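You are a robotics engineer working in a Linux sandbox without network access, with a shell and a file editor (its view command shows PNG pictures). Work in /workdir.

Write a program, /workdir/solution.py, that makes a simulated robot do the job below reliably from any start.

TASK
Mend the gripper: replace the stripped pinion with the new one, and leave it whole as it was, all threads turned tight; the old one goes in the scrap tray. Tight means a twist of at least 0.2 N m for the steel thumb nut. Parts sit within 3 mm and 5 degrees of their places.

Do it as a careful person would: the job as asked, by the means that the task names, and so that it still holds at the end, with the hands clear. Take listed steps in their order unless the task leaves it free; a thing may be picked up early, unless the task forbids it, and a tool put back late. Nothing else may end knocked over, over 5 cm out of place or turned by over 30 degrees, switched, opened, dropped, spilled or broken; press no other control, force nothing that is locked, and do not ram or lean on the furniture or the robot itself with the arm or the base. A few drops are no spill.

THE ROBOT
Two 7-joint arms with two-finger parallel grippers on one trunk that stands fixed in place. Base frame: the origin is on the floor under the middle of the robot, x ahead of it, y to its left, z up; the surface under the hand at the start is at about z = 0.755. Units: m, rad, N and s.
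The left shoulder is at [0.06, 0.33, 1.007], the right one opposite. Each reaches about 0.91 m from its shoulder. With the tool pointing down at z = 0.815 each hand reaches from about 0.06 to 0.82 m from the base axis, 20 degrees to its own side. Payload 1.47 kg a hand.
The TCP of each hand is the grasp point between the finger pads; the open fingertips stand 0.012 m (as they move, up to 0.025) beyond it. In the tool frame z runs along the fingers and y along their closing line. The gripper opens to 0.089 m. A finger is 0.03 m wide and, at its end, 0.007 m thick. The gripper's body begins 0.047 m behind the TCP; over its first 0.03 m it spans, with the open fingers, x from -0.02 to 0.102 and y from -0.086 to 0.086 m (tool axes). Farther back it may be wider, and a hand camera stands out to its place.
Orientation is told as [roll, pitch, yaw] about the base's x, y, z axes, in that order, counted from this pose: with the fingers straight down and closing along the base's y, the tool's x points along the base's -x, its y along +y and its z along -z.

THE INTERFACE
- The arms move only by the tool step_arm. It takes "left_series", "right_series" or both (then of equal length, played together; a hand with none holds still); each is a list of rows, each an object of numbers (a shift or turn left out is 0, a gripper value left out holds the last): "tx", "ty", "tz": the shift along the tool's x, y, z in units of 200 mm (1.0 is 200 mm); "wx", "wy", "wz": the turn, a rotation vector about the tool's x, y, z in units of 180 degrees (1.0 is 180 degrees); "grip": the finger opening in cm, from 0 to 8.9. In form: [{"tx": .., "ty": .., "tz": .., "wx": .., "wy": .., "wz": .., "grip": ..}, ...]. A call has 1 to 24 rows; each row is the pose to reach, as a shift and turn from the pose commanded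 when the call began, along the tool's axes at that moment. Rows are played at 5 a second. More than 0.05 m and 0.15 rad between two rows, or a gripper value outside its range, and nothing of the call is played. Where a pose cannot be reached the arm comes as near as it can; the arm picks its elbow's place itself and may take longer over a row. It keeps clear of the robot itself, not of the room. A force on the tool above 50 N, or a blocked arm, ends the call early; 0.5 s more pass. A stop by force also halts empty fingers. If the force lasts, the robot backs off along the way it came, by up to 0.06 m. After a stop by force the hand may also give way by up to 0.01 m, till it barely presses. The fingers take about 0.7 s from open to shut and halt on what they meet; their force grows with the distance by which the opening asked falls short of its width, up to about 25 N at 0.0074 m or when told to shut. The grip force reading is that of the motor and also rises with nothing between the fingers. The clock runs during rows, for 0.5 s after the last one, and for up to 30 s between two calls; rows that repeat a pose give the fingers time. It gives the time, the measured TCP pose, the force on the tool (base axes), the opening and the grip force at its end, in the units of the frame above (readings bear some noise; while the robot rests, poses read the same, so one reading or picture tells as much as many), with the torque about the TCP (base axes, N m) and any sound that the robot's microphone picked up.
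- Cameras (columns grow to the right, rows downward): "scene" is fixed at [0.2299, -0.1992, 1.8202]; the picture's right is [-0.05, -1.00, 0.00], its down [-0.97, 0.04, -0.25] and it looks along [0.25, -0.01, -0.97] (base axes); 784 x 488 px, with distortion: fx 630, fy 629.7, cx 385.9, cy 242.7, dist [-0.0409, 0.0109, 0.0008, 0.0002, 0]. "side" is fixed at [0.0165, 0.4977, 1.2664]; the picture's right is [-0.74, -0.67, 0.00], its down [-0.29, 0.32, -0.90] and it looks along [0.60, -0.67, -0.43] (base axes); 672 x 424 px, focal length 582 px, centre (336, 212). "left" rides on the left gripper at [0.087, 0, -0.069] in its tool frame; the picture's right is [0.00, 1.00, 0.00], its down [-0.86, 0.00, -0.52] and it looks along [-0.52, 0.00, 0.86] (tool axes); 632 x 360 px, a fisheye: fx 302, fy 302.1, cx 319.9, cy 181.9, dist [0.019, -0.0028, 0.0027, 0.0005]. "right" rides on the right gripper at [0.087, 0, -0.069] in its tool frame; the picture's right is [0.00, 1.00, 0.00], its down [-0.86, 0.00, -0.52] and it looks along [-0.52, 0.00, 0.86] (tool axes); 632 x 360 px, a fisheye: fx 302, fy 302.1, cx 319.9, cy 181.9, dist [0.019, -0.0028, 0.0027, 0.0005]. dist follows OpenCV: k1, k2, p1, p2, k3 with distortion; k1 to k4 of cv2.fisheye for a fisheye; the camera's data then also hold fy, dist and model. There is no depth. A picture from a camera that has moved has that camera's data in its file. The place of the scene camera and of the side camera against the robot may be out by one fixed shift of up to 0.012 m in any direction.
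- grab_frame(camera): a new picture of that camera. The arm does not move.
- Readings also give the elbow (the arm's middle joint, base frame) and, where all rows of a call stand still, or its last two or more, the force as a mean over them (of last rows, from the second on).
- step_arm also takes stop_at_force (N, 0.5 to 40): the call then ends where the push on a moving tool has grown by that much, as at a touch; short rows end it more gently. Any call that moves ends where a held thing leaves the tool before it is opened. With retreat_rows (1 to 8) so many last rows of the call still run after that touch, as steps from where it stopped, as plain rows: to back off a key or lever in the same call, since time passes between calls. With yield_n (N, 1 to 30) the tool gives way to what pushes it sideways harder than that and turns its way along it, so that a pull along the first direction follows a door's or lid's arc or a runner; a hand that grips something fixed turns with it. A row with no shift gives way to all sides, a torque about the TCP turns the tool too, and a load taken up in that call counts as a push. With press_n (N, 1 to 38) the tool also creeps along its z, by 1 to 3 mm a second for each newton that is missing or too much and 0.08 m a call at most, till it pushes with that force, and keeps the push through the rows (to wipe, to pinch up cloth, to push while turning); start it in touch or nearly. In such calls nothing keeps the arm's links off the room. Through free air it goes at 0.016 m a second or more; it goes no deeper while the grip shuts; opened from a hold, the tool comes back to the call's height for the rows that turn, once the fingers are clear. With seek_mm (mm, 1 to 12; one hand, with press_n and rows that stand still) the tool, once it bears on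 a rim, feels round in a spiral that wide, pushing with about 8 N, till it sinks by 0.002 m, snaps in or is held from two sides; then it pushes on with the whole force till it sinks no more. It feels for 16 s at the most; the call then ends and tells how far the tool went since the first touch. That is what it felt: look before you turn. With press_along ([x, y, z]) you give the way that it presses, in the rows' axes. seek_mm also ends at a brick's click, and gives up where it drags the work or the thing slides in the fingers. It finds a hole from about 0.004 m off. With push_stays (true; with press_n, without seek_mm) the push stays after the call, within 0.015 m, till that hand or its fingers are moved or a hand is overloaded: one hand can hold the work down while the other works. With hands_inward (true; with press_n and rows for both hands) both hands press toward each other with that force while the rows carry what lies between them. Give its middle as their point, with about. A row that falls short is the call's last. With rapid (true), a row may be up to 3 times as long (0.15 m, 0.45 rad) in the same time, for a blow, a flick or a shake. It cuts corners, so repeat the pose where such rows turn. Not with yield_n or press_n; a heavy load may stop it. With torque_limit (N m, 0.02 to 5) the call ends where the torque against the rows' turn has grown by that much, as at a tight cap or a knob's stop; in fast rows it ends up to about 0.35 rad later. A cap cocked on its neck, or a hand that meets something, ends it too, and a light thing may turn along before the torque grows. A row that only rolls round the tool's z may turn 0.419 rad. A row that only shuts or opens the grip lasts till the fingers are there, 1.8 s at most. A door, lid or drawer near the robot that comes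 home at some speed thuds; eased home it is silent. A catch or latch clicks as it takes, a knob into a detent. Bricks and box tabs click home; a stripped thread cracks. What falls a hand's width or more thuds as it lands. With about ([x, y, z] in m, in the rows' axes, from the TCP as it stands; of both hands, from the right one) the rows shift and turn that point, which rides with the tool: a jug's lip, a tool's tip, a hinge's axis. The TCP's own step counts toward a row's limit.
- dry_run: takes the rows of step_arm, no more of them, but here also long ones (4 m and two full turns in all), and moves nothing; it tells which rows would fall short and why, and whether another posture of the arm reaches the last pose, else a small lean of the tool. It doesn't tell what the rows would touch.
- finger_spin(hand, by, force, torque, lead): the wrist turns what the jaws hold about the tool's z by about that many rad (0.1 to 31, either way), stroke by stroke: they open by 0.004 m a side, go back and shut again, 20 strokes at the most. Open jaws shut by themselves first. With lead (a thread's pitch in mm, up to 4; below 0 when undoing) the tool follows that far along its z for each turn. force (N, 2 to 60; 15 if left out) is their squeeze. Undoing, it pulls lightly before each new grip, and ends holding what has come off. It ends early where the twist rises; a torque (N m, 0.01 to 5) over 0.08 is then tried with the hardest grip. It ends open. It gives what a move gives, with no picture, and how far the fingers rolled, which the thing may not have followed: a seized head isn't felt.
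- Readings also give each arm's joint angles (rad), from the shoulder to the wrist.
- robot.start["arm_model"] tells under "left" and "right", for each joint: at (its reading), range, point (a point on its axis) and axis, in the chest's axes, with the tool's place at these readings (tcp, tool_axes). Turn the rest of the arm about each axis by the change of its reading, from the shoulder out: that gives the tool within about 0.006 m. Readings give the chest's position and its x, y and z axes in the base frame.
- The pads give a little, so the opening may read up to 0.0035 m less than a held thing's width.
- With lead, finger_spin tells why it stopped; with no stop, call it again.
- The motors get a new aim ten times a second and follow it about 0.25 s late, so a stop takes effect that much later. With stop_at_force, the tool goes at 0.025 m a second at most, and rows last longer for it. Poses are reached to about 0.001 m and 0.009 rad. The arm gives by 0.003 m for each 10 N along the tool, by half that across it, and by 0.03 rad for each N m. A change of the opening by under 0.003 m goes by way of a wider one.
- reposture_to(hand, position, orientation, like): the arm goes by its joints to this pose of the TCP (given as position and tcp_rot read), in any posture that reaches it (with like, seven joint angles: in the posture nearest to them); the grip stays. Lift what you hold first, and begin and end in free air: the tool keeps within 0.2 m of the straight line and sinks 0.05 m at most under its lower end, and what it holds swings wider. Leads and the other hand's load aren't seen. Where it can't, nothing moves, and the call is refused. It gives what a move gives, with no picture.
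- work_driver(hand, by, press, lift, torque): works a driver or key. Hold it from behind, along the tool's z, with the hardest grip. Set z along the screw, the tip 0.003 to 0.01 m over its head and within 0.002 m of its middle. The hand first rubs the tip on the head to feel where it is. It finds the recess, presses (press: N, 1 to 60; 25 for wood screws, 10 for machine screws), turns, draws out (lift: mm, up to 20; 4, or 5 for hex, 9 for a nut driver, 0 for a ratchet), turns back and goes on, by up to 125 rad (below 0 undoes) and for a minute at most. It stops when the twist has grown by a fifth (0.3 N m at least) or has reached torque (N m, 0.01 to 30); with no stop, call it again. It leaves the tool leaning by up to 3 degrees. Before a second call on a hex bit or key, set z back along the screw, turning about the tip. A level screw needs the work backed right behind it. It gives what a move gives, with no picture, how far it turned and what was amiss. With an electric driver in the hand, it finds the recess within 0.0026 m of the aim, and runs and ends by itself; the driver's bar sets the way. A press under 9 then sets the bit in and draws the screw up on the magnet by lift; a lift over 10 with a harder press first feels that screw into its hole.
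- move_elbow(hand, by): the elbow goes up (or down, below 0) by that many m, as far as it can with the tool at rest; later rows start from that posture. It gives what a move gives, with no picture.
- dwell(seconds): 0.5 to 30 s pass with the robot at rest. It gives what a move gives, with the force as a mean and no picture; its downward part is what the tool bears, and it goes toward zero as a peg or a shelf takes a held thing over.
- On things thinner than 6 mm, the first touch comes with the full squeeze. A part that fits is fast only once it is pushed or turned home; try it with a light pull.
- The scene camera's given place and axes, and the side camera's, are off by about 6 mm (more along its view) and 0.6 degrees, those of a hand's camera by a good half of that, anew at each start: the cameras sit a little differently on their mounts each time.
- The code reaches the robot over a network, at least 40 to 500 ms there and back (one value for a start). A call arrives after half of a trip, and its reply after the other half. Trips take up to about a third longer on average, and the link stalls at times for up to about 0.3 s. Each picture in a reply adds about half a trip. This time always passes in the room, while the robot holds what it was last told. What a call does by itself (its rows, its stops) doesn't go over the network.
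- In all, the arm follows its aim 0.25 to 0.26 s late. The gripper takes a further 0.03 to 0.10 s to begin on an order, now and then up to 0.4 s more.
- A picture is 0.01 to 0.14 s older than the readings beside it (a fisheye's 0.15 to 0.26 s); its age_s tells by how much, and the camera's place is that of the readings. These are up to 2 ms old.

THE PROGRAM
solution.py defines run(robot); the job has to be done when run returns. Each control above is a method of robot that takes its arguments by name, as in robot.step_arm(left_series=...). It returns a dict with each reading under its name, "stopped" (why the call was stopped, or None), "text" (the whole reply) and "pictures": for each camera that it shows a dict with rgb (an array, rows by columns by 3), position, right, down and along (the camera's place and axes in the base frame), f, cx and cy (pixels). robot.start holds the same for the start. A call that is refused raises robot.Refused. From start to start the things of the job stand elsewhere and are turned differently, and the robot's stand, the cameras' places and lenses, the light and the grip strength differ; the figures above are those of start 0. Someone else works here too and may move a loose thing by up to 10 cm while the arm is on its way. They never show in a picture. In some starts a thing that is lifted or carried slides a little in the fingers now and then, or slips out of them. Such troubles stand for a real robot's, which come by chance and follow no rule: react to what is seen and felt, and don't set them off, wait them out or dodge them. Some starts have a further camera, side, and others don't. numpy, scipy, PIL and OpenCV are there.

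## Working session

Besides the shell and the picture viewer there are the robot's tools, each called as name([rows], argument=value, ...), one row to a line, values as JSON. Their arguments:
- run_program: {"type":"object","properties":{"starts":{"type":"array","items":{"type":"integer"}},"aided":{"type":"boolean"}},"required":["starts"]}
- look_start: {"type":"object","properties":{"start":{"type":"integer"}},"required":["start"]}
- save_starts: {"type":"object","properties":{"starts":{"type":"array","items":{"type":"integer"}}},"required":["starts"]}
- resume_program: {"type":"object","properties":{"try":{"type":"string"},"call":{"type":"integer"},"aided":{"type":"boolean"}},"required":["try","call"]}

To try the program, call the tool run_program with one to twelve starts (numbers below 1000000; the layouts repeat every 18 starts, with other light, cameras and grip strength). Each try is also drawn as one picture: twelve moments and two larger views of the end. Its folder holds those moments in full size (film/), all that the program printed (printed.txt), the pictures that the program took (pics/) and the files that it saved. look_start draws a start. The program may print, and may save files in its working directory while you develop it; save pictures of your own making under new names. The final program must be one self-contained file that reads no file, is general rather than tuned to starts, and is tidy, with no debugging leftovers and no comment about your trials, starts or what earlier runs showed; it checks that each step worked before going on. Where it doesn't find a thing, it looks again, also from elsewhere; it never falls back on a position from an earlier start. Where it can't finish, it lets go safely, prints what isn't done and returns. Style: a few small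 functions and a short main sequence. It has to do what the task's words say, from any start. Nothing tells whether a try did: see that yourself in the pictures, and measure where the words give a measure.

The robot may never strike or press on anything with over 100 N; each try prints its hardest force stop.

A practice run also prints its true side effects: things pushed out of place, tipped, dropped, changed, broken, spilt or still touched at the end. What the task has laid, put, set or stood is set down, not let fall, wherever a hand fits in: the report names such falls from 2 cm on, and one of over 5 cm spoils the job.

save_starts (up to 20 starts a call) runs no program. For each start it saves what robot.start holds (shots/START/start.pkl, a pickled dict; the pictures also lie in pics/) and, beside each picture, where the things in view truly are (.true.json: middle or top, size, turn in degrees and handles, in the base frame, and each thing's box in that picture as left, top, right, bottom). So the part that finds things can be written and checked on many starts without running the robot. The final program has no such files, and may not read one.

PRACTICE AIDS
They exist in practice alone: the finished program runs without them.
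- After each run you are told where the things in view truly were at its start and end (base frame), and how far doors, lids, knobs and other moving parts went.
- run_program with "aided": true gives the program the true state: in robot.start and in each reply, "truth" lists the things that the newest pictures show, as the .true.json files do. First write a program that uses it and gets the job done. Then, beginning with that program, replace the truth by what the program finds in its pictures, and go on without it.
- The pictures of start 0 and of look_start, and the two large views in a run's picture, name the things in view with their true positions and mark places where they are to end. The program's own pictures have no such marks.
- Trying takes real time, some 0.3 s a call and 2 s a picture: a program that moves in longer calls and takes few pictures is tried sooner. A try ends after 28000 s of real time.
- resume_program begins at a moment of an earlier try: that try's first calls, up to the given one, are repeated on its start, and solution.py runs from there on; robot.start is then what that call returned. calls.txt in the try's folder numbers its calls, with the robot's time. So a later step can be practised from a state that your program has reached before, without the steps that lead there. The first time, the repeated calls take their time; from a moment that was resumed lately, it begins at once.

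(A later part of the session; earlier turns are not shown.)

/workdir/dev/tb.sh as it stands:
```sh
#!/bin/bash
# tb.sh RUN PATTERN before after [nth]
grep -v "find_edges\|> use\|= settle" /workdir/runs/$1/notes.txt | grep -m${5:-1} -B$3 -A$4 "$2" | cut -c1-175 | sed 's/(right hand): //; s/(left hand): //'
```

View /workdir/view/a.png

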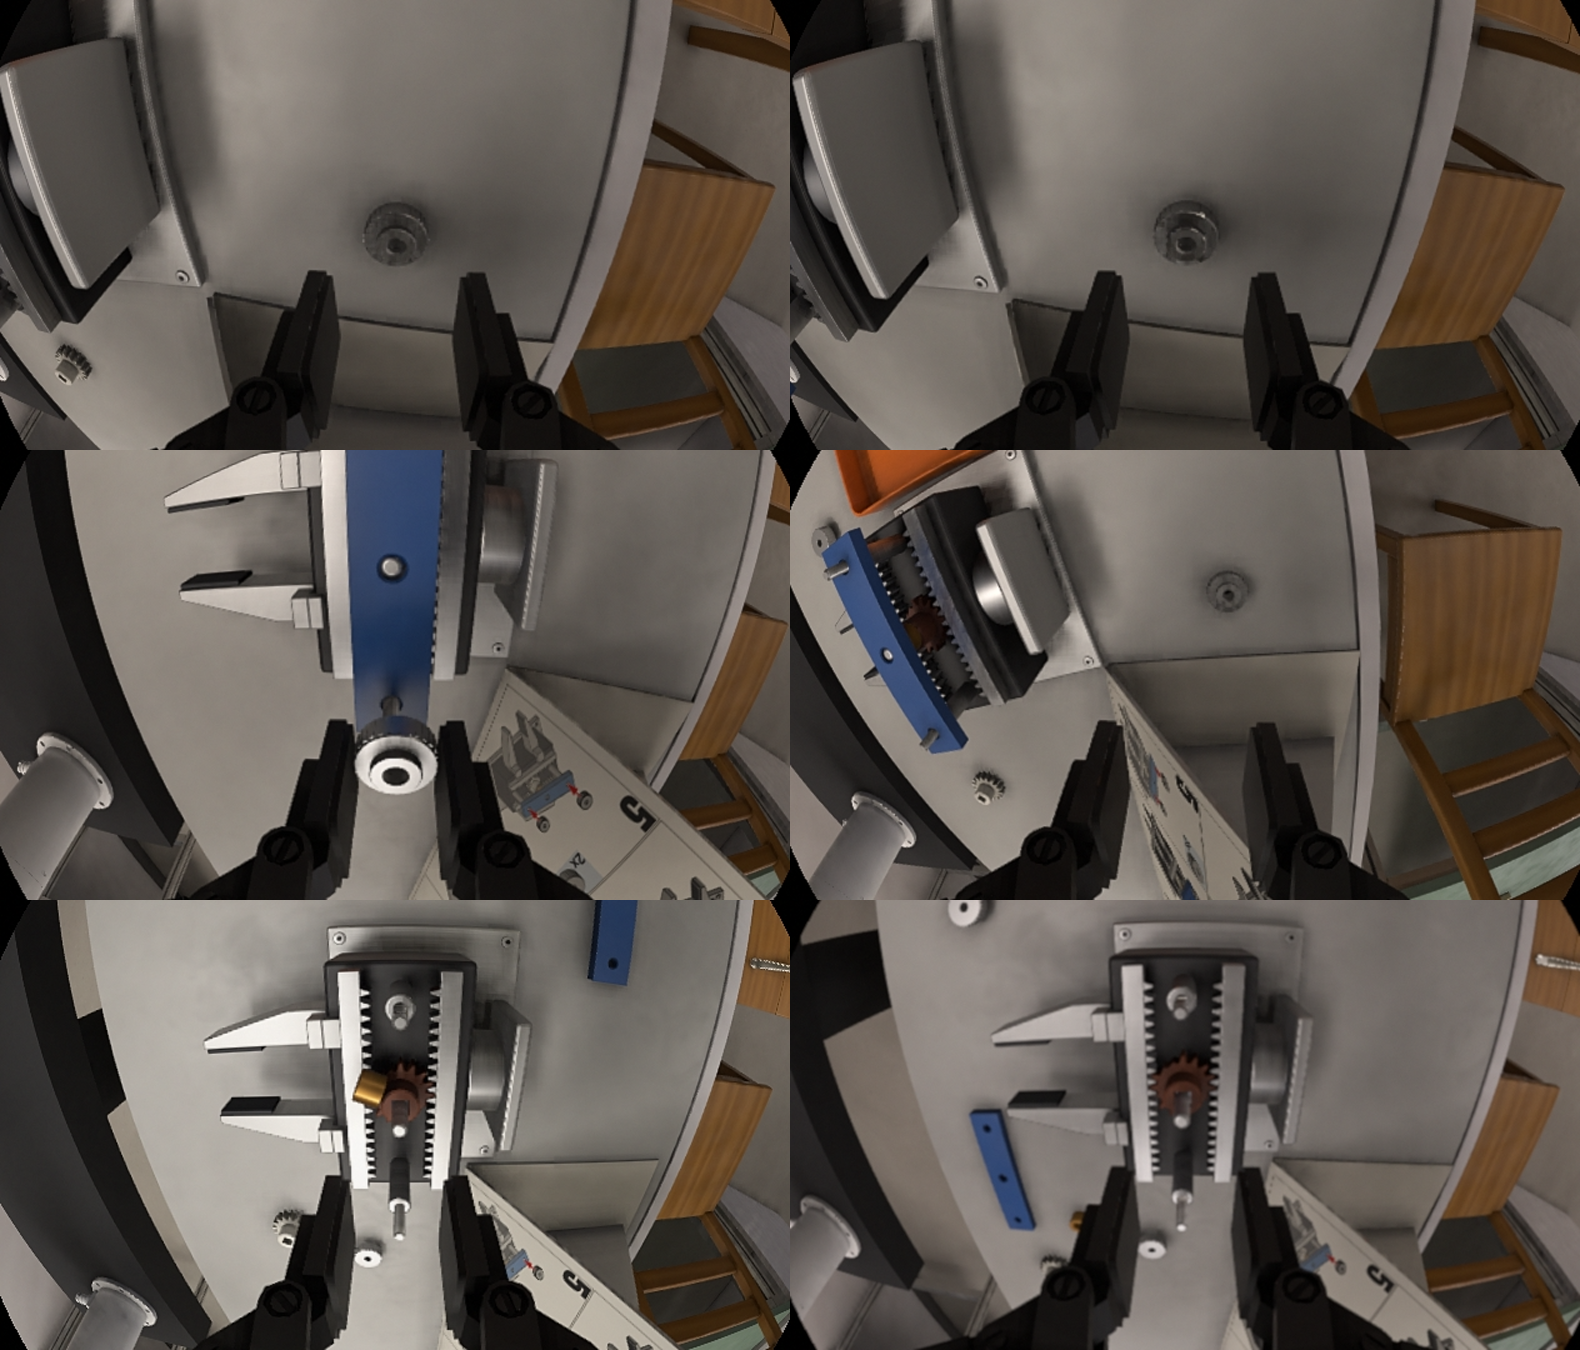

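```bash
cd /workdir; dev/tb.sh 027_start77 "TROUBLE.*fell short" 12 2 1; echo ...; dev/tb.sh 027_start77 "TROUBLE take the new pinion is not in" 26 0 1; echo; dev/tb.sh 027_start68 "TROUBLE.*bridge is not in" 8 1;  echo; dev/tb.sh 027_start82 "TROUBLE.*nut is not in" 8 1; grep -h "close_on\|< lift\|< carry" runs/027*/notes.txt | grep -o "F [0-9.]*" | cut -c3- | sort -n | awk '{a[NR]=$1} END{print NR, a[1],a[2],a[3],a[4],a[5],a[6],a[7],a[8],a[int(NR*.05)],a[int(NR/2)],a[int(NR*.95)],a[NR]}'
```

```text
[ 180  398.4]     > approach_loose new pinion(table [0.5143, 0.237, 0.755] 10)
[ 180  398.4]       > find_loose new pinion(table [0.5143, 0.237, 0.755] 10)
[ 180  398.4]         = best_heading 0.0000  
[ 181  402.9]         PIC 21
[ 182  402.9]         = look <[0.5114, 0.2384, 0.755] yaw 7.8 s 0.58>  
[ 182  402.9]         = accept True new pinion(table [0.5114, 0.2384, 0.755] 8) TRUE off [-1.4, -0.4, 4.0] yaw -94.0 tilt 16 
[ 182  402.9]       = best_heading 1.5708  
[ 184  409.4]       PIC 22
[ 185  409.4]       = look <[0.5139, 0.235, 0.755] yaw 12.4 s 0.71>  
[ 185  409.4]       = accept True new pinion(table [0.5139, 0.235, 0.755] 12) TRUE off [-3.9, 3.0, 4.0] yaw -94.0 tilt 16 
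[ 185  409.4]     < approach_loose 1.5708  cpu 1.5
[ 185  409.4]     > reach_for new pinion(table [0.5139, 0.235, 0.755] 12) 1.5708
[ 186  411.5]       TROUBLE settle the left hand fell short
[ 186  411.5]       TROUBLE reach_for the left hand fell short
[ 186  411.5]     TROUBLE take the left hand fell short
...
[ 182  402.9]       = best_heading 1.5708  
[ 184  409.4]       PIC 22
[ 185  409.4]       = look <[0.5139, 0.235, 0.755] yaw 12.4 s 0.71>  
[ 185  409.4]       = accept True new pinion(table [0.5139, 0.235, 0.755] 12) TRUE off [-3.9, 3.0, 4.0] yaw -94.0 tilt 16 
[ 185  409.4]     < approach_loose 1.5708  cpu 1.5
[ 185  409.4]     > reach_for new pinion(table [0.5139, 0.235, 0.755] 12) 1.5708
[ 186  411.5]       TROUBLE settle the left hand fell short
[ 186  411.5]       TROUBLE reach_for the left hand fell short
[ 186  411.5]     TROUBLE take the left hand fell short
[ 186  411.5]   > let_go new pinion(table [0.5139, 0.235, 0.755] 12)
[ 189  415.8]     TROUBLE let_go the left hand fell short
[ 189  415.8]   > let_go new pinion(table [0.5139, 0.235, 0.755] 12)
[ 192  419.6]   > take new pinion(table [0.5139, 0.235, 0.755] 12)
[ 192  419.6]     > approach_loose new pinion(table [0.5139, 0.235, 0.755] 12)
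[ 192  419.6]       > find_loose new pinion(table [0.5139, 0.235, 0.755] 12)
[ 192  419.6]         = best_heading 0.0000  
[ 193  423.5]         PIC 23
[ 194  423.5]         = look <[0.5116, 0.2383, 0.755] yaw 77.5 s 0.58>  
[ 194  423.5]         = accept True new pinion(table [0.5116, 0.2383, 0.755] 77) TRUE off [-1.6, -0.3, 4.0] yaw -94.0 tilt 16 
[ 194  423.5]       = best_heading 0.0000  
[ 196  427.6]       PIC 24
[ 197  427.6]       = look <[0.5088, 0.2377, 0.755] yaw 85.0 s 0.58>  
[ 197  427.6]       = accept True new pinion(table [0.5088, 0.2377, 0.755] 85) TRUE off [1.2, 0.3, 4.0] yaw -94.0 tilt 16 
[ 197  427.6]     < approach_loose 0.0000  cpu 1.6
[ 197  427.6]     > reach_for new pinion(table [0.5088, 0.2377, 0.755] 85) 0.0000
[ 206  441.0]     TROUBLE close_on the new pinion is not in the fingers
[ 206  441.0]     TROUBLE take the new pinion is not in the fingers

[ 167  365.2]     PIC 23
[ 168  365.2]     > lift bridge(seat [0.4709, -0.0705, 0.853] 90)
[ 169  367.6]     < lift None w 0.0281 F 3.6 at [0.4705, -0.0709, 0.8993] 
[ 169  367.6]   < take None offset [-0.0014, 0.0009, 0.0273] turn 0.0 cpu 5.3
[ 169  367.6]   > lay_aside bridge(hand [0.4709, -0.0705, 0.853] 90)
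[ 169  367.6]     = free_spot [0.6189, 0.0215, 0.755]  
[ 169  367.6]     > set_down bridge(hand [0.4709, -0.0705, 0.853] 90) [0.6189, 0.0215, 0.755]
[ 169  367.6]       > carry bridge(hand [0.4709, -0.0705, 0.853] 90) [0.6189, 0.0215, 0.755] 1.5708
[ 170  371.5]         TROUBLE carry the bridge is not in the fingers
[ 170  371.5]       TROUBLE set_down the bridge is not in the fingers

[  80  200.3]     < lift None w 0.0262 F 1.9 at [0.62, 0.0811, 0.9019] 
[  80  200.3]   < take None offset [0.0002, -0.0006, 0.0278] turn -89.9 
[  80  200.3]   > lay_aside left nut(hand [0.6199, 0.0818, 0.8681] 0)
[  80  200.3]     = free_spot [0.4758, 0.1338, 0.7551]  
[  80  200.3]     > set_down left nut(hand [0.6199, 0.0818, 0.8681] 0) [0.4758, 0.1338, 0.7551]
[  80  200.3]       > carry left nut(hand [0.6199, 0.0818, 0.8681] 0) [0.4758, 0.1338, 0.7551] 1.5708
[  81  203.8]       < carry None w 0.0262 F 2.3 at [0.4762, 0.1351, 0.7981] 
[  81  206.2]       STOP [0.4752, 0.1336, 0.78] stopped in row 8 the force on the tool changed by as much as was asked; the commanded pose now li
[  82  206.2]       TROUBLE set_down the left nut is not in the fingers
[  82  206.2]     TROUBLE lay_aside the left nut is not in the fingers
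341 1.3 1.6 1.6 1.8 1.9 1.9 1.9 2.0 2.5 4.0 6.0 10.7
```

```bash
cd /workdir; python - <<'EOF'
import pickle,numpy as np
s=pickle.load(open('shots/0/start.pkl','rb')); m=s['arm_model']['left']
print({k:np.round(v,3).tolist() for k,v in m.items()})
P=np.array(m['point'])
print(np.linalg.norm(np.diff(P,axis=0),axis=1), np.array(m['tcp'])-P[-1], np.array(m['tcp'])-P[-2])
EOF
grep -h "< find_seated\|= find_height" runs/02[57]*/notes.txt | grep -B1 "< find_seated" | grep -v "^--" | paste - - | sed 's/.*s \([0-9.-]*\)>.*find_seated \([A-Za-z]*\) \([a-z ]*\)(.*/\3 \2 \1/' | sed 's/left //; s/right //' | sort | awk '{k=$0; sub(/ [0-9.-]*$/,"",k); a[k]=a[k]" "$NF} END{for(k in a) print k, a[k]}' | sort | cut -c1-200
```

```text
[  27   72.5]     < find_seated True nut(seat [0.4206, 0.2819, 0.862] 0) TRUE off [-0.6, 0.1, 0.0] yaw -90.0 tilt 0 	[  82  178.9]       = find_height <[0.421, 0.1779, 0.8621] yaw 0.0 s 1.35>   1.35>
[  27   74.6]     < find_seated True nut(seat [0.6206, 0.0815, 0.862] 0) TRUE off [-0.6, 0.5, 0.0] yaw -90.0 tilt 0 	[  90  201.1]       = find_height <[0.6208, -0.0225, 0.864] yaw 0.0 s 1.37>   1.37>
[  27   80.6]     < find_seated True nut(seat [0.5194, 0.1321, 0.862] 0) TRUE off [0.6, -0.1, 0.0] yaw -90.0 tilt 0 	[  87  209.1]       = find_height <[0.5198, 0.0281, 0.8621] yaw 0.0 s 1.42>   1.42>
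[  27   82.0]     < find_seated True nut(seat [0.6197, 0.0818, 0.8621] 0) TRUE off [0.3, 0.2, -0.1] yaw -90.0 tilt 0 	[  87  216.1]       = find_height <[0.62, -0.0222, 0.8619] yaw 0.0 s 1.43>   1.43>
[  27   86.0]     < find_seated True nut(seat [0.5207, 0.0819, 0.8619] 0) TRUE off [-0.7, 0.1, 0.1] yaw -90.0 tilt 0 	[  88  219.4]       = find_height <[0.5211, 0.0819, 0.8681] yaw 0.0 s 0.27>   0.27
[  28   76.5]     < find_seated True nut(seat [0.5206, 0.0323, 0.8619] 0) TRUE off [-0.6, -0.3, 0.1] yaw -90.0 tilt 0 	[  74  173.6]       = find_height <[0.5208, -0.0717, 0.8622] yaw 0.0 s 1.48>   1.
[  28   76.5]     < find_seated True nut(seat [0.5695, -0.0681, 0.8623] 0) TRUE off [0.5, 0.1, -0.3] yaw -90.0 tilt 0 	[  77  180.0]       = find_height <[0.5695, -0.1721, 0.8635] yaw 0.0 s 1.38>   1.
[  28   76.8]     < find_seated True nut(seat [0.6193, 0.032, 0.8618] 0) TRUE off [0.7, 0.0, 0.2] yaw -90.0 tilt 0 	[  77  182.2]       = find_height <[0.6192, -0.072, 0.8622] yaw 0.0 s 1.44>   1.44>
[  28   77.5]     < find_seated True nut(seat [0.5704, -0.0181, 0.8619] 0) TRUE off [-0.4, 0.1, 0.1] yaw -90.0 tilt 0 	[  75  180.2]       = find_height <[0.57, -0.1221, 0.8624] yaw 0.0 s 1.43>   1.43
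[  28   77.8]     < find_seated True nut(seat [0.57, 0.0312, 0.8618] 0) TRUE off [-0.0, 0.8, 0.2] yaw -90.0 tilt 0 	[  71  174.1]       = find_height <[0.5698, -0.0728, 0.8621] yaw 0.0 s 1.47>   1.47>
[  28   80.5]     < find_seated True nut(seat [0.4697, -0.0176, 0.8622] 0) TRUE off [0.3, -0.4, -0.2] yaw -90.0 tilt 0 	[  72  178.5]       = find_height <[0.4701, -0.1216, 0.8626] yaw 0.0 s 1.42>   1
[  28   81.4]     < find_seated True nut(seat [0.4709, -0.0185, 0.862] 0) TRUE off [-0.9, 0.5, 0.0] yaw -90.0 tilt 0 	[  71  185.9]       = find_height <[0.4704, -0.1225, 0.8611] yaw 0.0 s 1.36>   1.3
[  28   82.4]     < find_seated True nut(seat [0.5701, -0.0184, 0.862] 0) TRUE off [-0.1, 0.4, 0.0] yaw -90.0 tilt 0 	[  76  194.7]       = find_height <[0.5698, -0.1224, 0.8616] yaw 0.0 s 1.48>   1.4
[  28   84.4]     < find_seated True nut(seat [0.6204, -0.0687, 0.862] 0) TRUE off [-0.4, 0.7, 0.0] yaw -90.0 tilt 0 	[  78  199.0]       = find_height <[0.6205, -0.1727, 0.8622] yaw 0.0 s 1.48>   1.4
[  71  174.1]     < find_seated True nut(seat [0.5702, -0.0728, 0.8618] 0) TRUE off [-0.2, 0.8, 0.2] yaw -90.0 tilt 0 	[ 120  280.4]       = find_height <[0.5697, -0.0208, 0.8527] yaw 90.0 s 0.77>  cp
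[  71  185.9]     < find_seated True nut(seat [0.4708, -0.1225, 0.862] 0) TRUE off [-0.8, 0.5, 0.0] yaw -90.0 tilt 0 	[ 121  299.7]       = find_height <[0.4712, -0.1225, 0.8654] yaw 0.0 s 0.16>   0.1
[  72  178.5]     < find_seated True nut(seat [0.4699, -0.1216, 0.8622] 0) TRUE off [0.1, -0.4, -0.2] yaw -90.0 tilt 0 	[ 120  286.5]       = find_height <[0.4696, -0.0696, 0.8535] yaw 89.6 s 0.68>  c
[  74  173.6]     < find_seated True nut(seat [0.5207, -0.0717, 0.8619] 0) TRUE off [-0.7, -0.3, 0.1] yaw -90.0 tilt 0 	[ 123  277.4]       = find_height <[0.5201, -0.0197, 0.8538] yaw 89.5 s 0.77>  c
[  75  180.2]     < find_seated True nut(seat [0.5705, -0.1221, 0.8619] 0) TRUE off [-0.5, 0.1, 0.1] yaw -90.0 tilt 0 	[ 123  286.3]       = find_height <[0.5695, -0.0701, 0.8538] yaw 89.9 s 0.83>  cp
[  76  194.7]     < find_seated True nut(seat [0.57, -0.1224, 0.862] 0) TRUE off [-0.0, 0.4, 0.0] yaw -90.0 tilt 0 	[ 126  311.8]       = find_height <[0.5698, -0.0704, 0.8548] yaw 89.7 s 0.85>  cpu  
[  77  180.0]     < find_seated True nut(seat [0.5693, -0.1721, 0.8623] 0) TRUE off [0.7, 0.1, -0.3] yaw -90.0 tilt 0 	[ 125  285.7]       = find_height <[0.5691, -0.1201, 0.8555] yaw 89.6 s 0.76>  cp
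[  77  182.2]     < find_seated True nut(seat [0.6192, -0.072, 0.8618] 0) TRUE off [0.8, 0.0, 0.2] yaw -90.0 tilt 0 	[ 128  294.3]       = find_height <[0.619, -0.02, 0.8545] yaw 89.7 s 0.73>  cpu  4.
[  78  199.0]     < find_seated True nut(seat [0.6203, -0.1727, 0.862] 0) TRUE off [-0.3, 0.7, 0.0] yaw -90.0 tilt 0 	[ 125  308.1]       = find_height <[0.6202, -0.1207, 0.8525] yaw 89.4 s 0.71>  cpu
[  82  178.9]     < find_seated True nut(seat [0.4204, 0.1779, 0.862] 0) TRUE off [-0.4, 0.1, 0.0] yaw -90.0 tilt 0 	[ 143  297.7]       = find_height <[0.4193, 0.2299, 0.8546] yaw 89.8 s 0.63>  cpu  
[  87  209.1]     < find_seated True nut(seat [0.5197, 0.0281, 0.862] 0) TRUE off [0.3, -0.1, 0.0] yaw -90.0 tilt 0 	[ 148  332.0]       = find_height <[0.519, 0.0801, 0.8532] yaw 90.1 s 0.73>  cpu  5
[  87  216.1]     < find_seated True nut(seat [0.6196, -0.0222, 0.8621] 0) TRUE off [0.4, 0.2, -0.1] yaw -90.0 tilt 0 	[ 150  348.2]       = find_height <[0.6196, 0.0298, 0.8546] yaw 89.4 s 0.79>  cpu
[  88  219.4]     < find_seated False nut(seat [0.5871, 0.1425, 0.7549] 90) TRUE off [-67.1, -164.5, 107.1] yaw -90.0 tilt 0 	[  28   76.5]       = find_height <[0.5697, -0.0681, 0.8635] yaw 0.0 s 1.3
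[  90  201.1]     < find_seated True nut(seat [0.6204, -0.0225, 0.862] 0) TRUE off [-0.4, 0.5, 0.0] yaw -90.0 tilt 0 	[ 152  317.2]       = find_height <[0.6198, 0.0295, 0.8555] yaw 89.3 s 0.80>  cpu 
[ 120  280.4]     < find_seated True bridge(seat [0.5701, -0.0208, 0.8528] 90) TRUE off [-0.1, 0.8, -0.3] yaw -90.0 tilt 0 cpu 6.0	[ 137  309.4]       = find_height <[0.5699, -0.0208, 0.8396] yaw 0.0 
[ 120  286.5]     < find_seated True bridge(seat [0.4698, -0.0696, 0.8532] 90) TRUE off [0.2, -0.4, -0.7] yaw -90.0 tilt 0 cpu 5.9	[ 135  316.1]       = find_height <[0.4701, -0.0696, 0.8393] yaw 0.0 
[ 121  299.7]     < find_seated False nut(seat [0.6197, -0.1203, 0.755] 90) TRUE off [24.3, -1.7, 0.0] yaw 2.0 tilt 180 	[ 159  349.6]       = find_height <[0.4699, -0.0705, 0.8547] yaw 90.0 s 0.78>  
[ 123  277.4]     < find_seated True bridge(seat [0.5206, -0.0197, 0.8529] 90) TRUE off [-0.6, -0.3, -0.4] yaw -90.0 tilt 0 cpu 5.4	[ 137  303.4]       = find_height <[0.5204, -0.0197, 0.8389] yaw 0.0
[ 123  286.3]     < find_seated True bridge(seat [0.5704, -0.0701, 0.8529] 90) TRUE off [-0.4, 0.1, -0.4] yaw -90.0 tilt 0 cpu 5.6	[ 139  314.1]       = find_height <[0.5707, -0.0701, 0.8402] yaw 0.0 
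[ 125  285.7]     < find_seated True bridge(seat [0.5694, -0.1201, 0.8533] 90) TRUE off [0.6, 0.1, -0.8] yaw -90.0 tilt 0 cpu 5.2	[ 141  314.1]       = find_height <[0.5693, -0.1201, 0.8391] yaw 0.0 s
[ 125  308.1]     < find_seated True bridge(seat [0.6203, -0.1207, 0.853] 89) TRUE off [-0.3, 0.7, -0.5] yaw -90.0 tilt 0 cpu 5.4	[ 139  335.5]       = find_height <[0.6205, -0.1207, 0.8392] yaw 0.0 s
[ 126  311.8]     < find_seated True bridge(seat [0.57, -0.0704, 0.853] 90) TRUE off [-0.0, 0.4, -0.5] yaw -90.0 tilt 0 cpu 5.3	[ 146  347.1]       = find_height <[0.57, -0.0704, 0.8389] yaw 0.0 s 1.3
[ 128  294.3]     < find_seated True bridge(seat [0.6193, -0.02, 0.8528] 90) TRUE off [0.7, 0.0, -0.3] yaw -90.0 tilt 0 cpu 5.0	[ 146  325.0]       = find_height <[0.6195, -0.02, 0.8397] yaw 0.0 s 1.4
[ 135  316.1]     < find_seated True sleeve(seat [0.4698, -0.0696, 0.8392] 0) TRUE off [0.2, -0.4, -0.7] yaw -90.0 tilt 0 	[ 152  340.5]       = find_height <[0.4697, -0.0696, 0.8152] yaw 90.0 s 0.74>
[ 137  303.4]     < find_seated True sleeve(seat [0.5206, -0.0197, 0.8389] 0) TRUE off [-0.6, -0.3, -0.4] yaw -90.0 tilt 0 	[ 155  331.6]       = find_height <[0.5209, -0.0197, 0.8144] yaw -0.2 s 0.64
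[ 137  309.4]     < find_seated True sleeve(seat [0.5701, -0.0208, 0.8388] 0) TRUE off [-0.1, 0.8, -0.3] yaw -90.0 tilt 0 	[ 156  334.7]       = find_height <[0.57, -0.0208, 0.8138] yaw 0.2 s 0.65>  c
[ 139  314.1]     < find_seated True sleeve(seat [0.5704, -0.0701, 0.8389] 0) TRUE off [-0.4, 0.1, -0.4] yaw -90.0 tilt 0 	[ 153  338.0]       = find_height <[0.5702, -0.0701, 0.8157] yaw 0.3 s 0.71> 
[ 139  335.5]     < find_seated True sleeve(seat [0.6203, -0.1207, 0.839] 0) TRUE off [-0.3, 0.7, -0.5] yaw -90.0 tilt 0 	[ 155  362.3]       = find_height <[0.6205, -0.1207, 0.8151] yaw 89.8 s 0.74> 
[ 141  314.1]     < find_seated True sleeve(seat [0.5694, -0.1201, 0.8393] 0) TRUE off [0.6, 0.1, -0.8] yaw -90.0 tilt 0 	[ 157  336.7]       = find_height <[0.5698, -0.1201, 0.816] yaw 0.5 s 0.69>  c
[ 142  313.8]     < find_seated False bridge(seat [0.5009, -0.4355, 0.755] 90) TRUE off [-2.9, -18.5, -0.5] yaw -93.0 tilt 0 	[ 165  344.3]       = find_height <[0.5701, -0.0708, 0.8401] yaw 0.0 s 1.4
[ 143  297.7]     < find_seated True bridge(seat [0.4205, 0.2299, 0.853] 90) TRUE off [-0.5, 0.1, -0.5] yaw -90.0 tilt 0 cpu 5.3	[ 158  322.3]       = find_height <[0.4202, 0.2299, 0.839] yaw 0.0 s 1.
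[ 146  325.0]     < find_seated True sleeve(seat [0.6193, -0.02, 0.8388] 0) TRUE off [0.7, 0.0, -0.3] yaw -90.0 tilt 0 	[ 162  343.2]       = find_height <[0.6197, -0.02, 0.8585] yaw 0.0 s 0.37>   0.3
[ 146  347.1]     < find_seated True sleeve(seat [0.57, -0.0704, 0.839] 0) TRUE off [-0.0, 0.4, -0.5] yaw -90.0 tilt 0 	[ 163  377.8]       = find_height <[0.5702, -0.0704, 0.8152] yaw -0.2 s 0.80>  c
[ 148  332.0]     < find_seated True bridge(seat [0.5196, 0.0801, 0.853] 90) TRUE off [0.4, -0.1, -0.5] yaw -90.0 tilt 0 cpu 5.6	[ 163  361.4]       = find_height <[0.5198, 0.0801, 0.8385] yaw 0.0 s 1
[ 150  348.2]     < find_seated True bridge(seat [0.6196, 0.0298, 0.8531] 89) TRUE off [0.4, 0.2, -0.6] yaw -90.0 tilt 0 cpu 5.7	[ 168  383.4]       = find_height <[0.6199, 0.0298, 0.8391] yaw 0.0 s 1
[ 152  317.2]     < find_seated True bridge(seat [0.6205, 0.0295, 0.853] 89) TRUE off [-0.5, 0.5, -0.5] yaw -90.0 tilt 0 cpu 5.3	[ 170  346.8]       = find_height <[0.6203, 0.0295, 0.84] yaw 0.0 s 1.4
[ 152  340.5]     < find_seated True stripped pinion(seat [0.4698, -0.0696, 0.8152] 90) TRUE off [0.2, -0.4, -0.2] yaw -90.0 tilt 0 cpu 2.3	[  27   74.6]       = find_height <[0.6207, 0.0815, 0.8623] 
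[ 153  338.0]     < find_seated True stripped pinion(seat [0.5704, -0.0701, 0.8149] 0) TRUE off [-0.4, 0.1, 0.1] yaw -90.0 tilt 0 cpu 1.9	[ 198  404.3]       = find_height <[0.5702, -0.0701, 0.8146] y
[ 155  331.6]     < find_seated True stripped pinion(seat [0.5206, -0.0197, 0.8149] -0) TRUE off [-0.6, -0.3, 0.1] yaw -90.0 tilt 0 cpu 2.0	[ 215  410.8]       = find_height <[0.5202, -0.0197, 0.8152]
[ 155  362.3]     < find_seated True stripped pinion(seat [0.6203, -0.1207, 0.815] 90) TRUE off [-0.3, 0.7, 0.0] yaw -90.0 tilt 0 cpu 1.7	[ 195  424.5]       = find_height <[0.62, -0.1207, 0.8165] yaw
[ 156  334.7]     < find_seated True stripped pinion(seat [0.5701, -0.0208, 0.8148] 0) TRUE off [-0.1, 0.8, 0.2] yaw -90.0 tilt 0 cpu 2.4	[ 202  397.5]       = find_height <[0.5699, -0.0208, 0.8146] y
[ 157  336.7]     < find_seated True stripped pinion(seat [0.5694, -0.1201, 0.8153] 0) TRUE off [0.6, 0.1, -0.3] yaw -90.0 tilt 0 cpu 1.8	[ 194  387.2]       = find_height <[0.5692, -0.1201, 0.8155] y
[ 158  322.3]     < find_seated True sleeve(seat [0.4205, 0.2299, 0.839] 0) TRUE off [-0.5, 0.1, -0.5] yaw -90.0 tilt 0 	[ 174  343.3]       = find_height <[0.4208, 0.2299, 0.815] yaw 89.8 s 0.68>  cp
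[ 159  349.6]     < find_seated True bridge(seat [0.4709, -0.0705, 0.853] 90) TRUE off [-0.9, 0.5, -0.5] yaw -90.0 tilt 0 cpu 5.2	[ 175  378.0]     < find_seated False bridge(seat [0.6167, 0.0232, 0.7
[ 162  343.2]     < find_seated False sleeve(seat [0.6191, -0.0214, 0.7548] 90) TRUE off [209.9, -118.6, 4.7] yaw 164.0 tilt 90 	[  27   80.6]       = find_height <[0.5197, 0.1321, 0.8625] yaw 0.0 s 1
[ 163  361.4]     < find_seated True sleeve(seat [0.5196, 0.0801, 0.839] 0) TRUE off [0.4, -0.1, -0.5] yaw -90.0 tilt 0 	[ 176  379.0]       = find_height <[0.5226, 0.0801, 0.8651] yaw 0.0 s 0.38>   0
[ 163  377.8]     < find_seated True stripped pinion(seat [0.57, -0.0704, 0.815] -0) TRUE off [-0.0, 0.4, 0.0] yaw -90.0 tilt 0 cpu 1.8	[ 203  444.2]       = find_height <[0.5707, -0.0705, 0.8166] yaw
[ 165  344.3]     < find_seated True sleeve(seat [0.5697, -0.0709, 0.839] 0) TRUE off [0.3, 0.9, -0.5] yaw -90.0 tilt 0 	[ 189  377.7]       = find_height <[0.57, -0.0709, 0.8141] yaw 88.6 s 0.75>  cp
[ 168  383.4]     < find_seated True sleeve(seat [0.6196, 0.0298, 0.8391] 0) TRUE off [0.4, 0.2, -0.6] yaw -90.0 tilt 0 	[ 185  414.8]       = find_height <[0.6199, 0.0298, 0.8148] yaw -0.2 s 0.77>  c
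[ 170  346.8]     < find_seated True sleeve(seat [0.6205, 0.0295, 0.839] 0) TRUE off [-0.5, 0.5, -0.5] yaw -90.0 tilt 0 	[ 188  372.0]       = find_height <[0.621, 0.0295, 0.8143] yaw 89.6 s 0.69>  cp
[ 174  343.3]     < find_seated True stripped pinion(seat [0.4205, 0.2299, 0.815] 90) TRUE off [-0.5, 0.1, 0.0] yaw -90.0 tilt 0 cpu 1.9	[  28   76.5]       = find_height <[0.5215, 0.0323, 0.8614] yaw
[ 176  379.0]     < find_seated False sleeve(seat [0.5188, 0.0802, 0.755] 90) TRUE off [-164.8, -43.2, -0.5] yaw 147.0 tilt 180 	[ 214  459.6]       = find_height <[0.5197, 0.0801, 0.8154] yaw -0.3 s 
[ 185  414.8]     < find_seated True stripped pinion(seat [0.6196, 0.0298, 0.8151] -0) TRUE off [0.4, 0.2, -0.1] yaw -90.0 tilt 0 cpu 1.9	[ 258  552.2]       = find_height <[0.6208, 0.0298, 0.8243] ya
[ 188  372.0]     < find_seated True stripped pinion(seat [0.6205, 0.0295, 0.815] 90) TRUE off [-0.5, 0.5, 0.0] yaw -90.0 tilt 0 cpu 2.0	[  28   77.8]       = find_height <[0.5698, 0.0312, 0.8623] yaw
[ 189  377.7]     < find_seated True stripped pinion(seat [0.5697, -0.0709, 0.815] 89) TRUE off [0.3, 0.9, 0.0] yaw -90.0 tilt 0 cpu 2.0	[ 233  448.8]       = find_height <[0.5694, -0.0709, 0.8149] ya
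[ 194  387.2]     < find_seated True new pinion(seat [0.5694, -0.1201, 0.8153] 1) TRUE off [0.6, 0.1, -0.3] yaw 91.0 tilt 0 cpu 1.8	[ 225  422.6]       = find_height <[0.5707, -0.12, 0.8402] yaw 0.0 s
[ 195  424.5]     < find_seated True new pinion(seat [0.6203, -0.1207, 0.815] -1) TRUE off [-0.3, 0.7, 0.0] yaw 180.0 tilt 0 cpu 1.7	[ 237  482.2]       = find_height <[0.6201, -0.1207, 0.8392] yaw 0.
[ 198  404.3]     < find_seated True new pinion(seat [0.5704, -0.0701, 0.8149] 2) TRUE off [-0.4, 0.1, 0.1] yaw 92.0 tilt 0 cpu 2.0	[ 226  441.1]       = find_height <[0.5706, -0.0701, 0.8396] yaw 0.0
[ 202  397.5]     < find_seated True new pinion(seat [0.5701, -0.0208, 0.8148] -2) TRUE off [-0.1, 0.8, 0.2] yaw -92.0 tilt 0 cpu 2.1	[ 227  428.1]       = find_height <[0.5701, -0.0208, 0.8386] yaw 0
[ 203  444.2]     < find_seated True new pinion(seat [0.57, -0.0704, 0.815] -1) TRUE off [-0.0, 0.4, 0.0] yaw -1.0 tilt 0 cpu 1.8	[ 221  470.5]       = find_height <[0.5716, -0.0705, 0.8661] yaw 0.0 s
[ 214  459.6]     < find_seated True stripped pinion(seat [0.5196, 0.0801, 0.815] -0) TRUE off [0.4, -0.1, 0.0] yaw -90.0 tilt 0 cpu 2.0	[  28   77.5]       = find_height <[0.5702, -0.0181, 0.8622] ya
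[ 215  410.8]     < find_seated True new pinion(seat [0.5206, -0.0197, 0.8149] -0) TRUE off [-0.6, -0.3, 0.1] yaw 90.0 tilt 0 cpu 1.8	[ 243  452.3]       = find_height <[0.5209, -0.0197, 0.8389] yaw 0
[ 221  470.5]     < find_seated False sleeve(seat [0.5587, -0.1394, 0.755] 90) TRUE off [14.3, -82.6, -0.5] yaw -88.0 tilt 0 	[ 250  510.7]       = find_height <[0.5705, -0.0705, 0.8391] yaw 0.0 s 1.1
[ 225  422.6]     < find_seated True sleeve(seat [0.5694, -0.1201, 0.8393] 0) TRUE off [0.6, 0.1, -0.8] yaw -90.0 tilt 0 	[ 247  448.6]       = find_height <[0.5693, -0.1201, 0.8549] yaw 89.5 s 0.67> 
[ 226  441.1]     < find_seated True sleeve(seat [0.5704, -0.0701, 0.8389] 0) TRUE off [-0.4, 0.1, -0.4] yaw -150.0 tilt 0 	[ 253  478.6]       = find_height <[0.5696, -0.0701, 0.8539] yaw 89.8 s 0.74
[ 227  428.1]     < find_seated True sleeve(seat [0.5701, -0.0208, 0.8388] 0) TRUE off [-0.1, 0.8, -0.3] yaw -123.0 tilt 0 	[ 256  462.8]       = find_height <[0.5699, -0.0208, 0.8543] yaw 89.7 s 0.79
[ 233  448.8]     < find_seated True new pinion(seat [0.5697, -0.0709, 0.815] 0) TRUE off [0.3, 0.9, 0.0] yaw -180.0 tilt 0 cpu 2.1	[ 252  472.5]       = find_height <[0.5681, -0.0709, 0.8656] yaw 0.0
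[ 237  482.2]     < find_seated True sleeve(seat [0.6203, -0.1207, 0.839] 0) TRUE off [-0.3, 0.7, -0.5] yaw -149.0 tilt 0 	[ 260  513.8]       = find_height <[0.6203, -0.1207, 0.8539] yaw 89.5 s 0.69>
[ 243  452.3]     < find_seated True sleeve(seat [0.5206, -0.0197, 0.8389] 0) TRUE off [-0.6, -0.3, -0.4] yaw -161.0 tilt 0 	[ 268  482.1]       = find_height <[0.5208, -0.0197, 0.8544] yaw 89.6 s 0.7
[ 247  448.6]     < find_seated True bridge(seat [0.5694, -0.1201, 0.8533] 89) TRUE off [0.6, 0.1, -0.8] yaw -90.0 tilt 0 cpu 4.9	[ 316  575.4]       = find_height <[0.5695, -0.1721, 0.8626] yaw 0.0 s
[ 250  510.7]     < find_seated True sleeve(seat [0.57, -0.0704, 0.839] 0) TRUE off [-0.0, 0.4, -0.5] yaw -163.0 tilt 0 	[ 280  552.2]       = find_height <[0.5696, -0.0704, 0.8544] yaw 89.5 s 0.75>  
[ 252  472.5]     < find_seated False sleeve(seat [0.57, -0.0701, 0.755] 90) TRUE off [-139.0, -154.9, 1.5] yaw -176.0 tilt 90 	[  28   76.8]       = find_height <[0.6196, 0.032, 0.8631] yaw 0.0 s 1.3
[ 253  478.6]     < find_seated True bridge(seat [0.5704, -0.0701, 0.8529] 90) TRUE off [-0.4, 0.1, -0.4] yaw -90.0 tilt 0 cpu 5.2	[ 313  596.7]       = find_height <[0.5703, -0.1221, 0.8624] yaw 0.0 
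[ 256  462.8]     < find_seated True bridge(seat [0.5701, -0.0208, 0.8528] 90) TRUE off [-0.1, 0.8, -0.3] yaw -90.0 tilt 0 cpu 5.2	[ 312  578.6]       = find_height <[0.5701, -0.0728, 0.8614] yaw 0.0 
[ 258  552.2]     < find_seated False new pinion(seat [0.5663, -0.0545, 0.7551] 90) TRUE off [-46.3, 51.5, -0.1] yaw 173.0 tilt 0 cpu 1.9	[  27   86.0]       = find_height <[0.5203, 0.0819, 0.8617] ya
[ 260  513.8]     < find_seated True bridge(seat [0.6203, -0.1207, 0.853] 89) TRUE off [-0.3, 0.7, -0.5] yaw -90.0 tilt 0 cpu 5.6	[ 329  671.7]       = find_height <[0.6205, -0.1727, 0.8622] yaw 0.0 s
[ 268  482.1]     < find_seated True bridge(seat [0.5206, -0.0197, 0.8529] 90) TRUE off [-0.6, -0.3, -0.4] yaw -90.0 tilt 0 cpu 5.4	[ 331  599.1]       = find_height <[0.5205, -0.0717, 0.862] yaw 0.0 
[ 280  552.2]     < find_seated True bridge(seat [0.57, -0.0704, 0.853] 90) TRUE off [-0.0, 0.4, -0.5] yaw -90.0 tilt 0 cpu 5.7	[ 340  693.3]       = find_height <[0.5698, -0.1224, 0.8624] yaw 0.0 s 1
[ 312  578.6]     < find_seated True nut(seat [0.5702, -0.0728, 0.8618] 0) TRUE off [-0.2, 0.8, 0.2] yaw -128.0 tilt 0 	[ 367  686.9]       = find_height <[0.5701, 0.0312, 0.8619] yaw 0.0 s 1.32>   1.
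[ 313  596.7]     < find_seated True nut(seat [0.5705, -0.1221, 0.8619] 0) TRUE off [-0.5, 0.1, 0.1] yaw 165.0 tilt 0 	[ 352  676.9]       = find_height <[0.5702, -0.0181, 0.8668] yaw 0.0 s 1.48>   1.
[ 316  575.4]     < find_seated True nut(seat [0.5693, -0.1721, 0.8623] 0) TRUE off [0.7, 0.1, -0.3] yaw 25.0 tilt 0 	[ 375  688.0]       = find_height <[0.5698, -0.0681, 0.8634] yaw 0.0 s 1.33>   1.3
[ 329  671.7]     < find_seated True nut(seat [0.6203, -0.1727, 0.862] 0) TRUE off [-0.3, 0.7, 0.0] yaw 150.0 tilt 0 	[ 392  802.9]       = find_height <[0.6205, -0.0687, 0.8631] yaw 0.0 s 1.29>   1.2
[ 331  599.1]     < find_seated True nut(seat [0.5207, -0.0717, 0.8619] 0) TRUE off [-0.7, -0.3, 0.1] yaw 105.0 tilt 0 	[ 387  704.3]       = find_height <[0.5209, 0.0323, 0.8623] yaw 0.0 s 1.36>   1.
[ 340  693.3]     < find_seated True nut(seat [0.57, -0.1224, 0.862] 0) TRUE off [-0.0, 0.4, 0.0] yaw 89.0 tilt 0 	[ 404  827.3]       = find_height <[0.5701, -0.0184, 0.8621] yaw 0.0 s 1.28>   1.28>
[ 352  676.9]     < find_seated True nut(seat [0.5704, -0.0181, 0.8668] 0) TRUE off [-0.4, 0.1, -0.8] yaw 155.0 tilt 0 	[ 416  811.4]       = find_height <[0.5703, -0.0181, 0.8621] yaw 0.0 s 1.34>   1
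[ 367  686.9]     < find_seated True nut(seat [0.57, 0.0312, 0.8618] 0) TRUE off [-0.0, 0.8, 0.2] yaw 152.0 tilt 0 	[  27   82.0]       = find_height <[0.6193, 0.0818, 0.8625] yaw 0.0 s 1.34>   1.34>
[ 375  688.0]     < find_seated True nut(seat [0.5695, -0.0681, 0.8623] 0) TRUE off [0.5, 0.1, -0.3] yaw -7.0 tilt 0 	[  28   82.4]       = find_height <[0.5701, -0.0184, 0.8622] yaw 0.0 s 1.26>   1.2
[ 387  704.3]     < find_seated True nut(seat [0.5206, 0.0323, 0.8619] 0) TRUE off [-0.6, -0.3, 0.1] yaw -135.0 tilt 0 	[  28   80.5]       = find_height <[0.47, -0.0176, 0.8626] yaw 0.0 s 1.33>   1.3
[ 392  802.9]     < find_seated True nut(seat [0.6204, -0.0687, 0.862] 0) TRUE off [-0.4, 0.7, 0.0] yaw 142.0 tilt 0 	[  28   81.4]       = find_height <[0.4707, -0.0185, 0.863] yaw 0.0 s 1.30>   1.30
[ 404  827.3]     < find_seated True nut(seat [0.5701, -0.0184, 0.862] 0) TRUE off [-0.1, 0.4, 0.0] yaw 58.0 tilt 0 	[  28   84.4]       = find_height <[0.6206, -0.0687, 0.8624] yaw 0.0 s 1.27>   1.27
[ 416  811.4]     < find_seated True nut(seat [0.5704, -0.0181, 0.8619] 0) TRUE off [-0.4, 0.1, 0.1] yaw 87.0 tilt 0 	[  27   72.5]       = find_height <[0.4202, 0.2819, 0.8623] yaw 0.0 s 1.31>   1.31
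bridge True  0.63 0.64 0.67 0.67 0.70 0.70 0.71 0.71 0.72 0.73 0.76 0.78 0.79 0.79 0.86
new pinion True  0.67 0.70 0.70 0.72 0.76 0.77
nut False  0.26 0.61
nut True  1.21 1.27 1.27 1.29 1.30 1.30 1.32 1.32 1.32 1.32 1.32 1.32 1.33 1.34 1.34 1.35 1.38 1.39 1.41 1.41 1.42 1.42 1.42 1.42 1.43 1.43 1.43 1.46
sleeve False  0.38
sleeve True  1.25 1.25 1.33 1.35 1.36 1.36 1.36 1.38 1.40 1.42 1.43 1.44 1.44 1.46 1.47 1.51
stripped pinion False  0.54
stripped pinion True  0.66 0.69 0.69 0.71 0.71 0.72 0.73 0.76Traceback (most recent call last):
  File "<stdin>", line 3, in <module>
    return _wrapfunc(a, 'round', decimals=decimals, out=out)
    return _wrapit(obj, method, *args, **kwds)
    result = getattr(arr, method)(*args, **kwds)
numpy._core._exceptions._UFuncOutputCastingError: Cannot cast ufunc 'multiply' output from dtype('float64') to dtype('bool') with casting rule 'same_kind'
```

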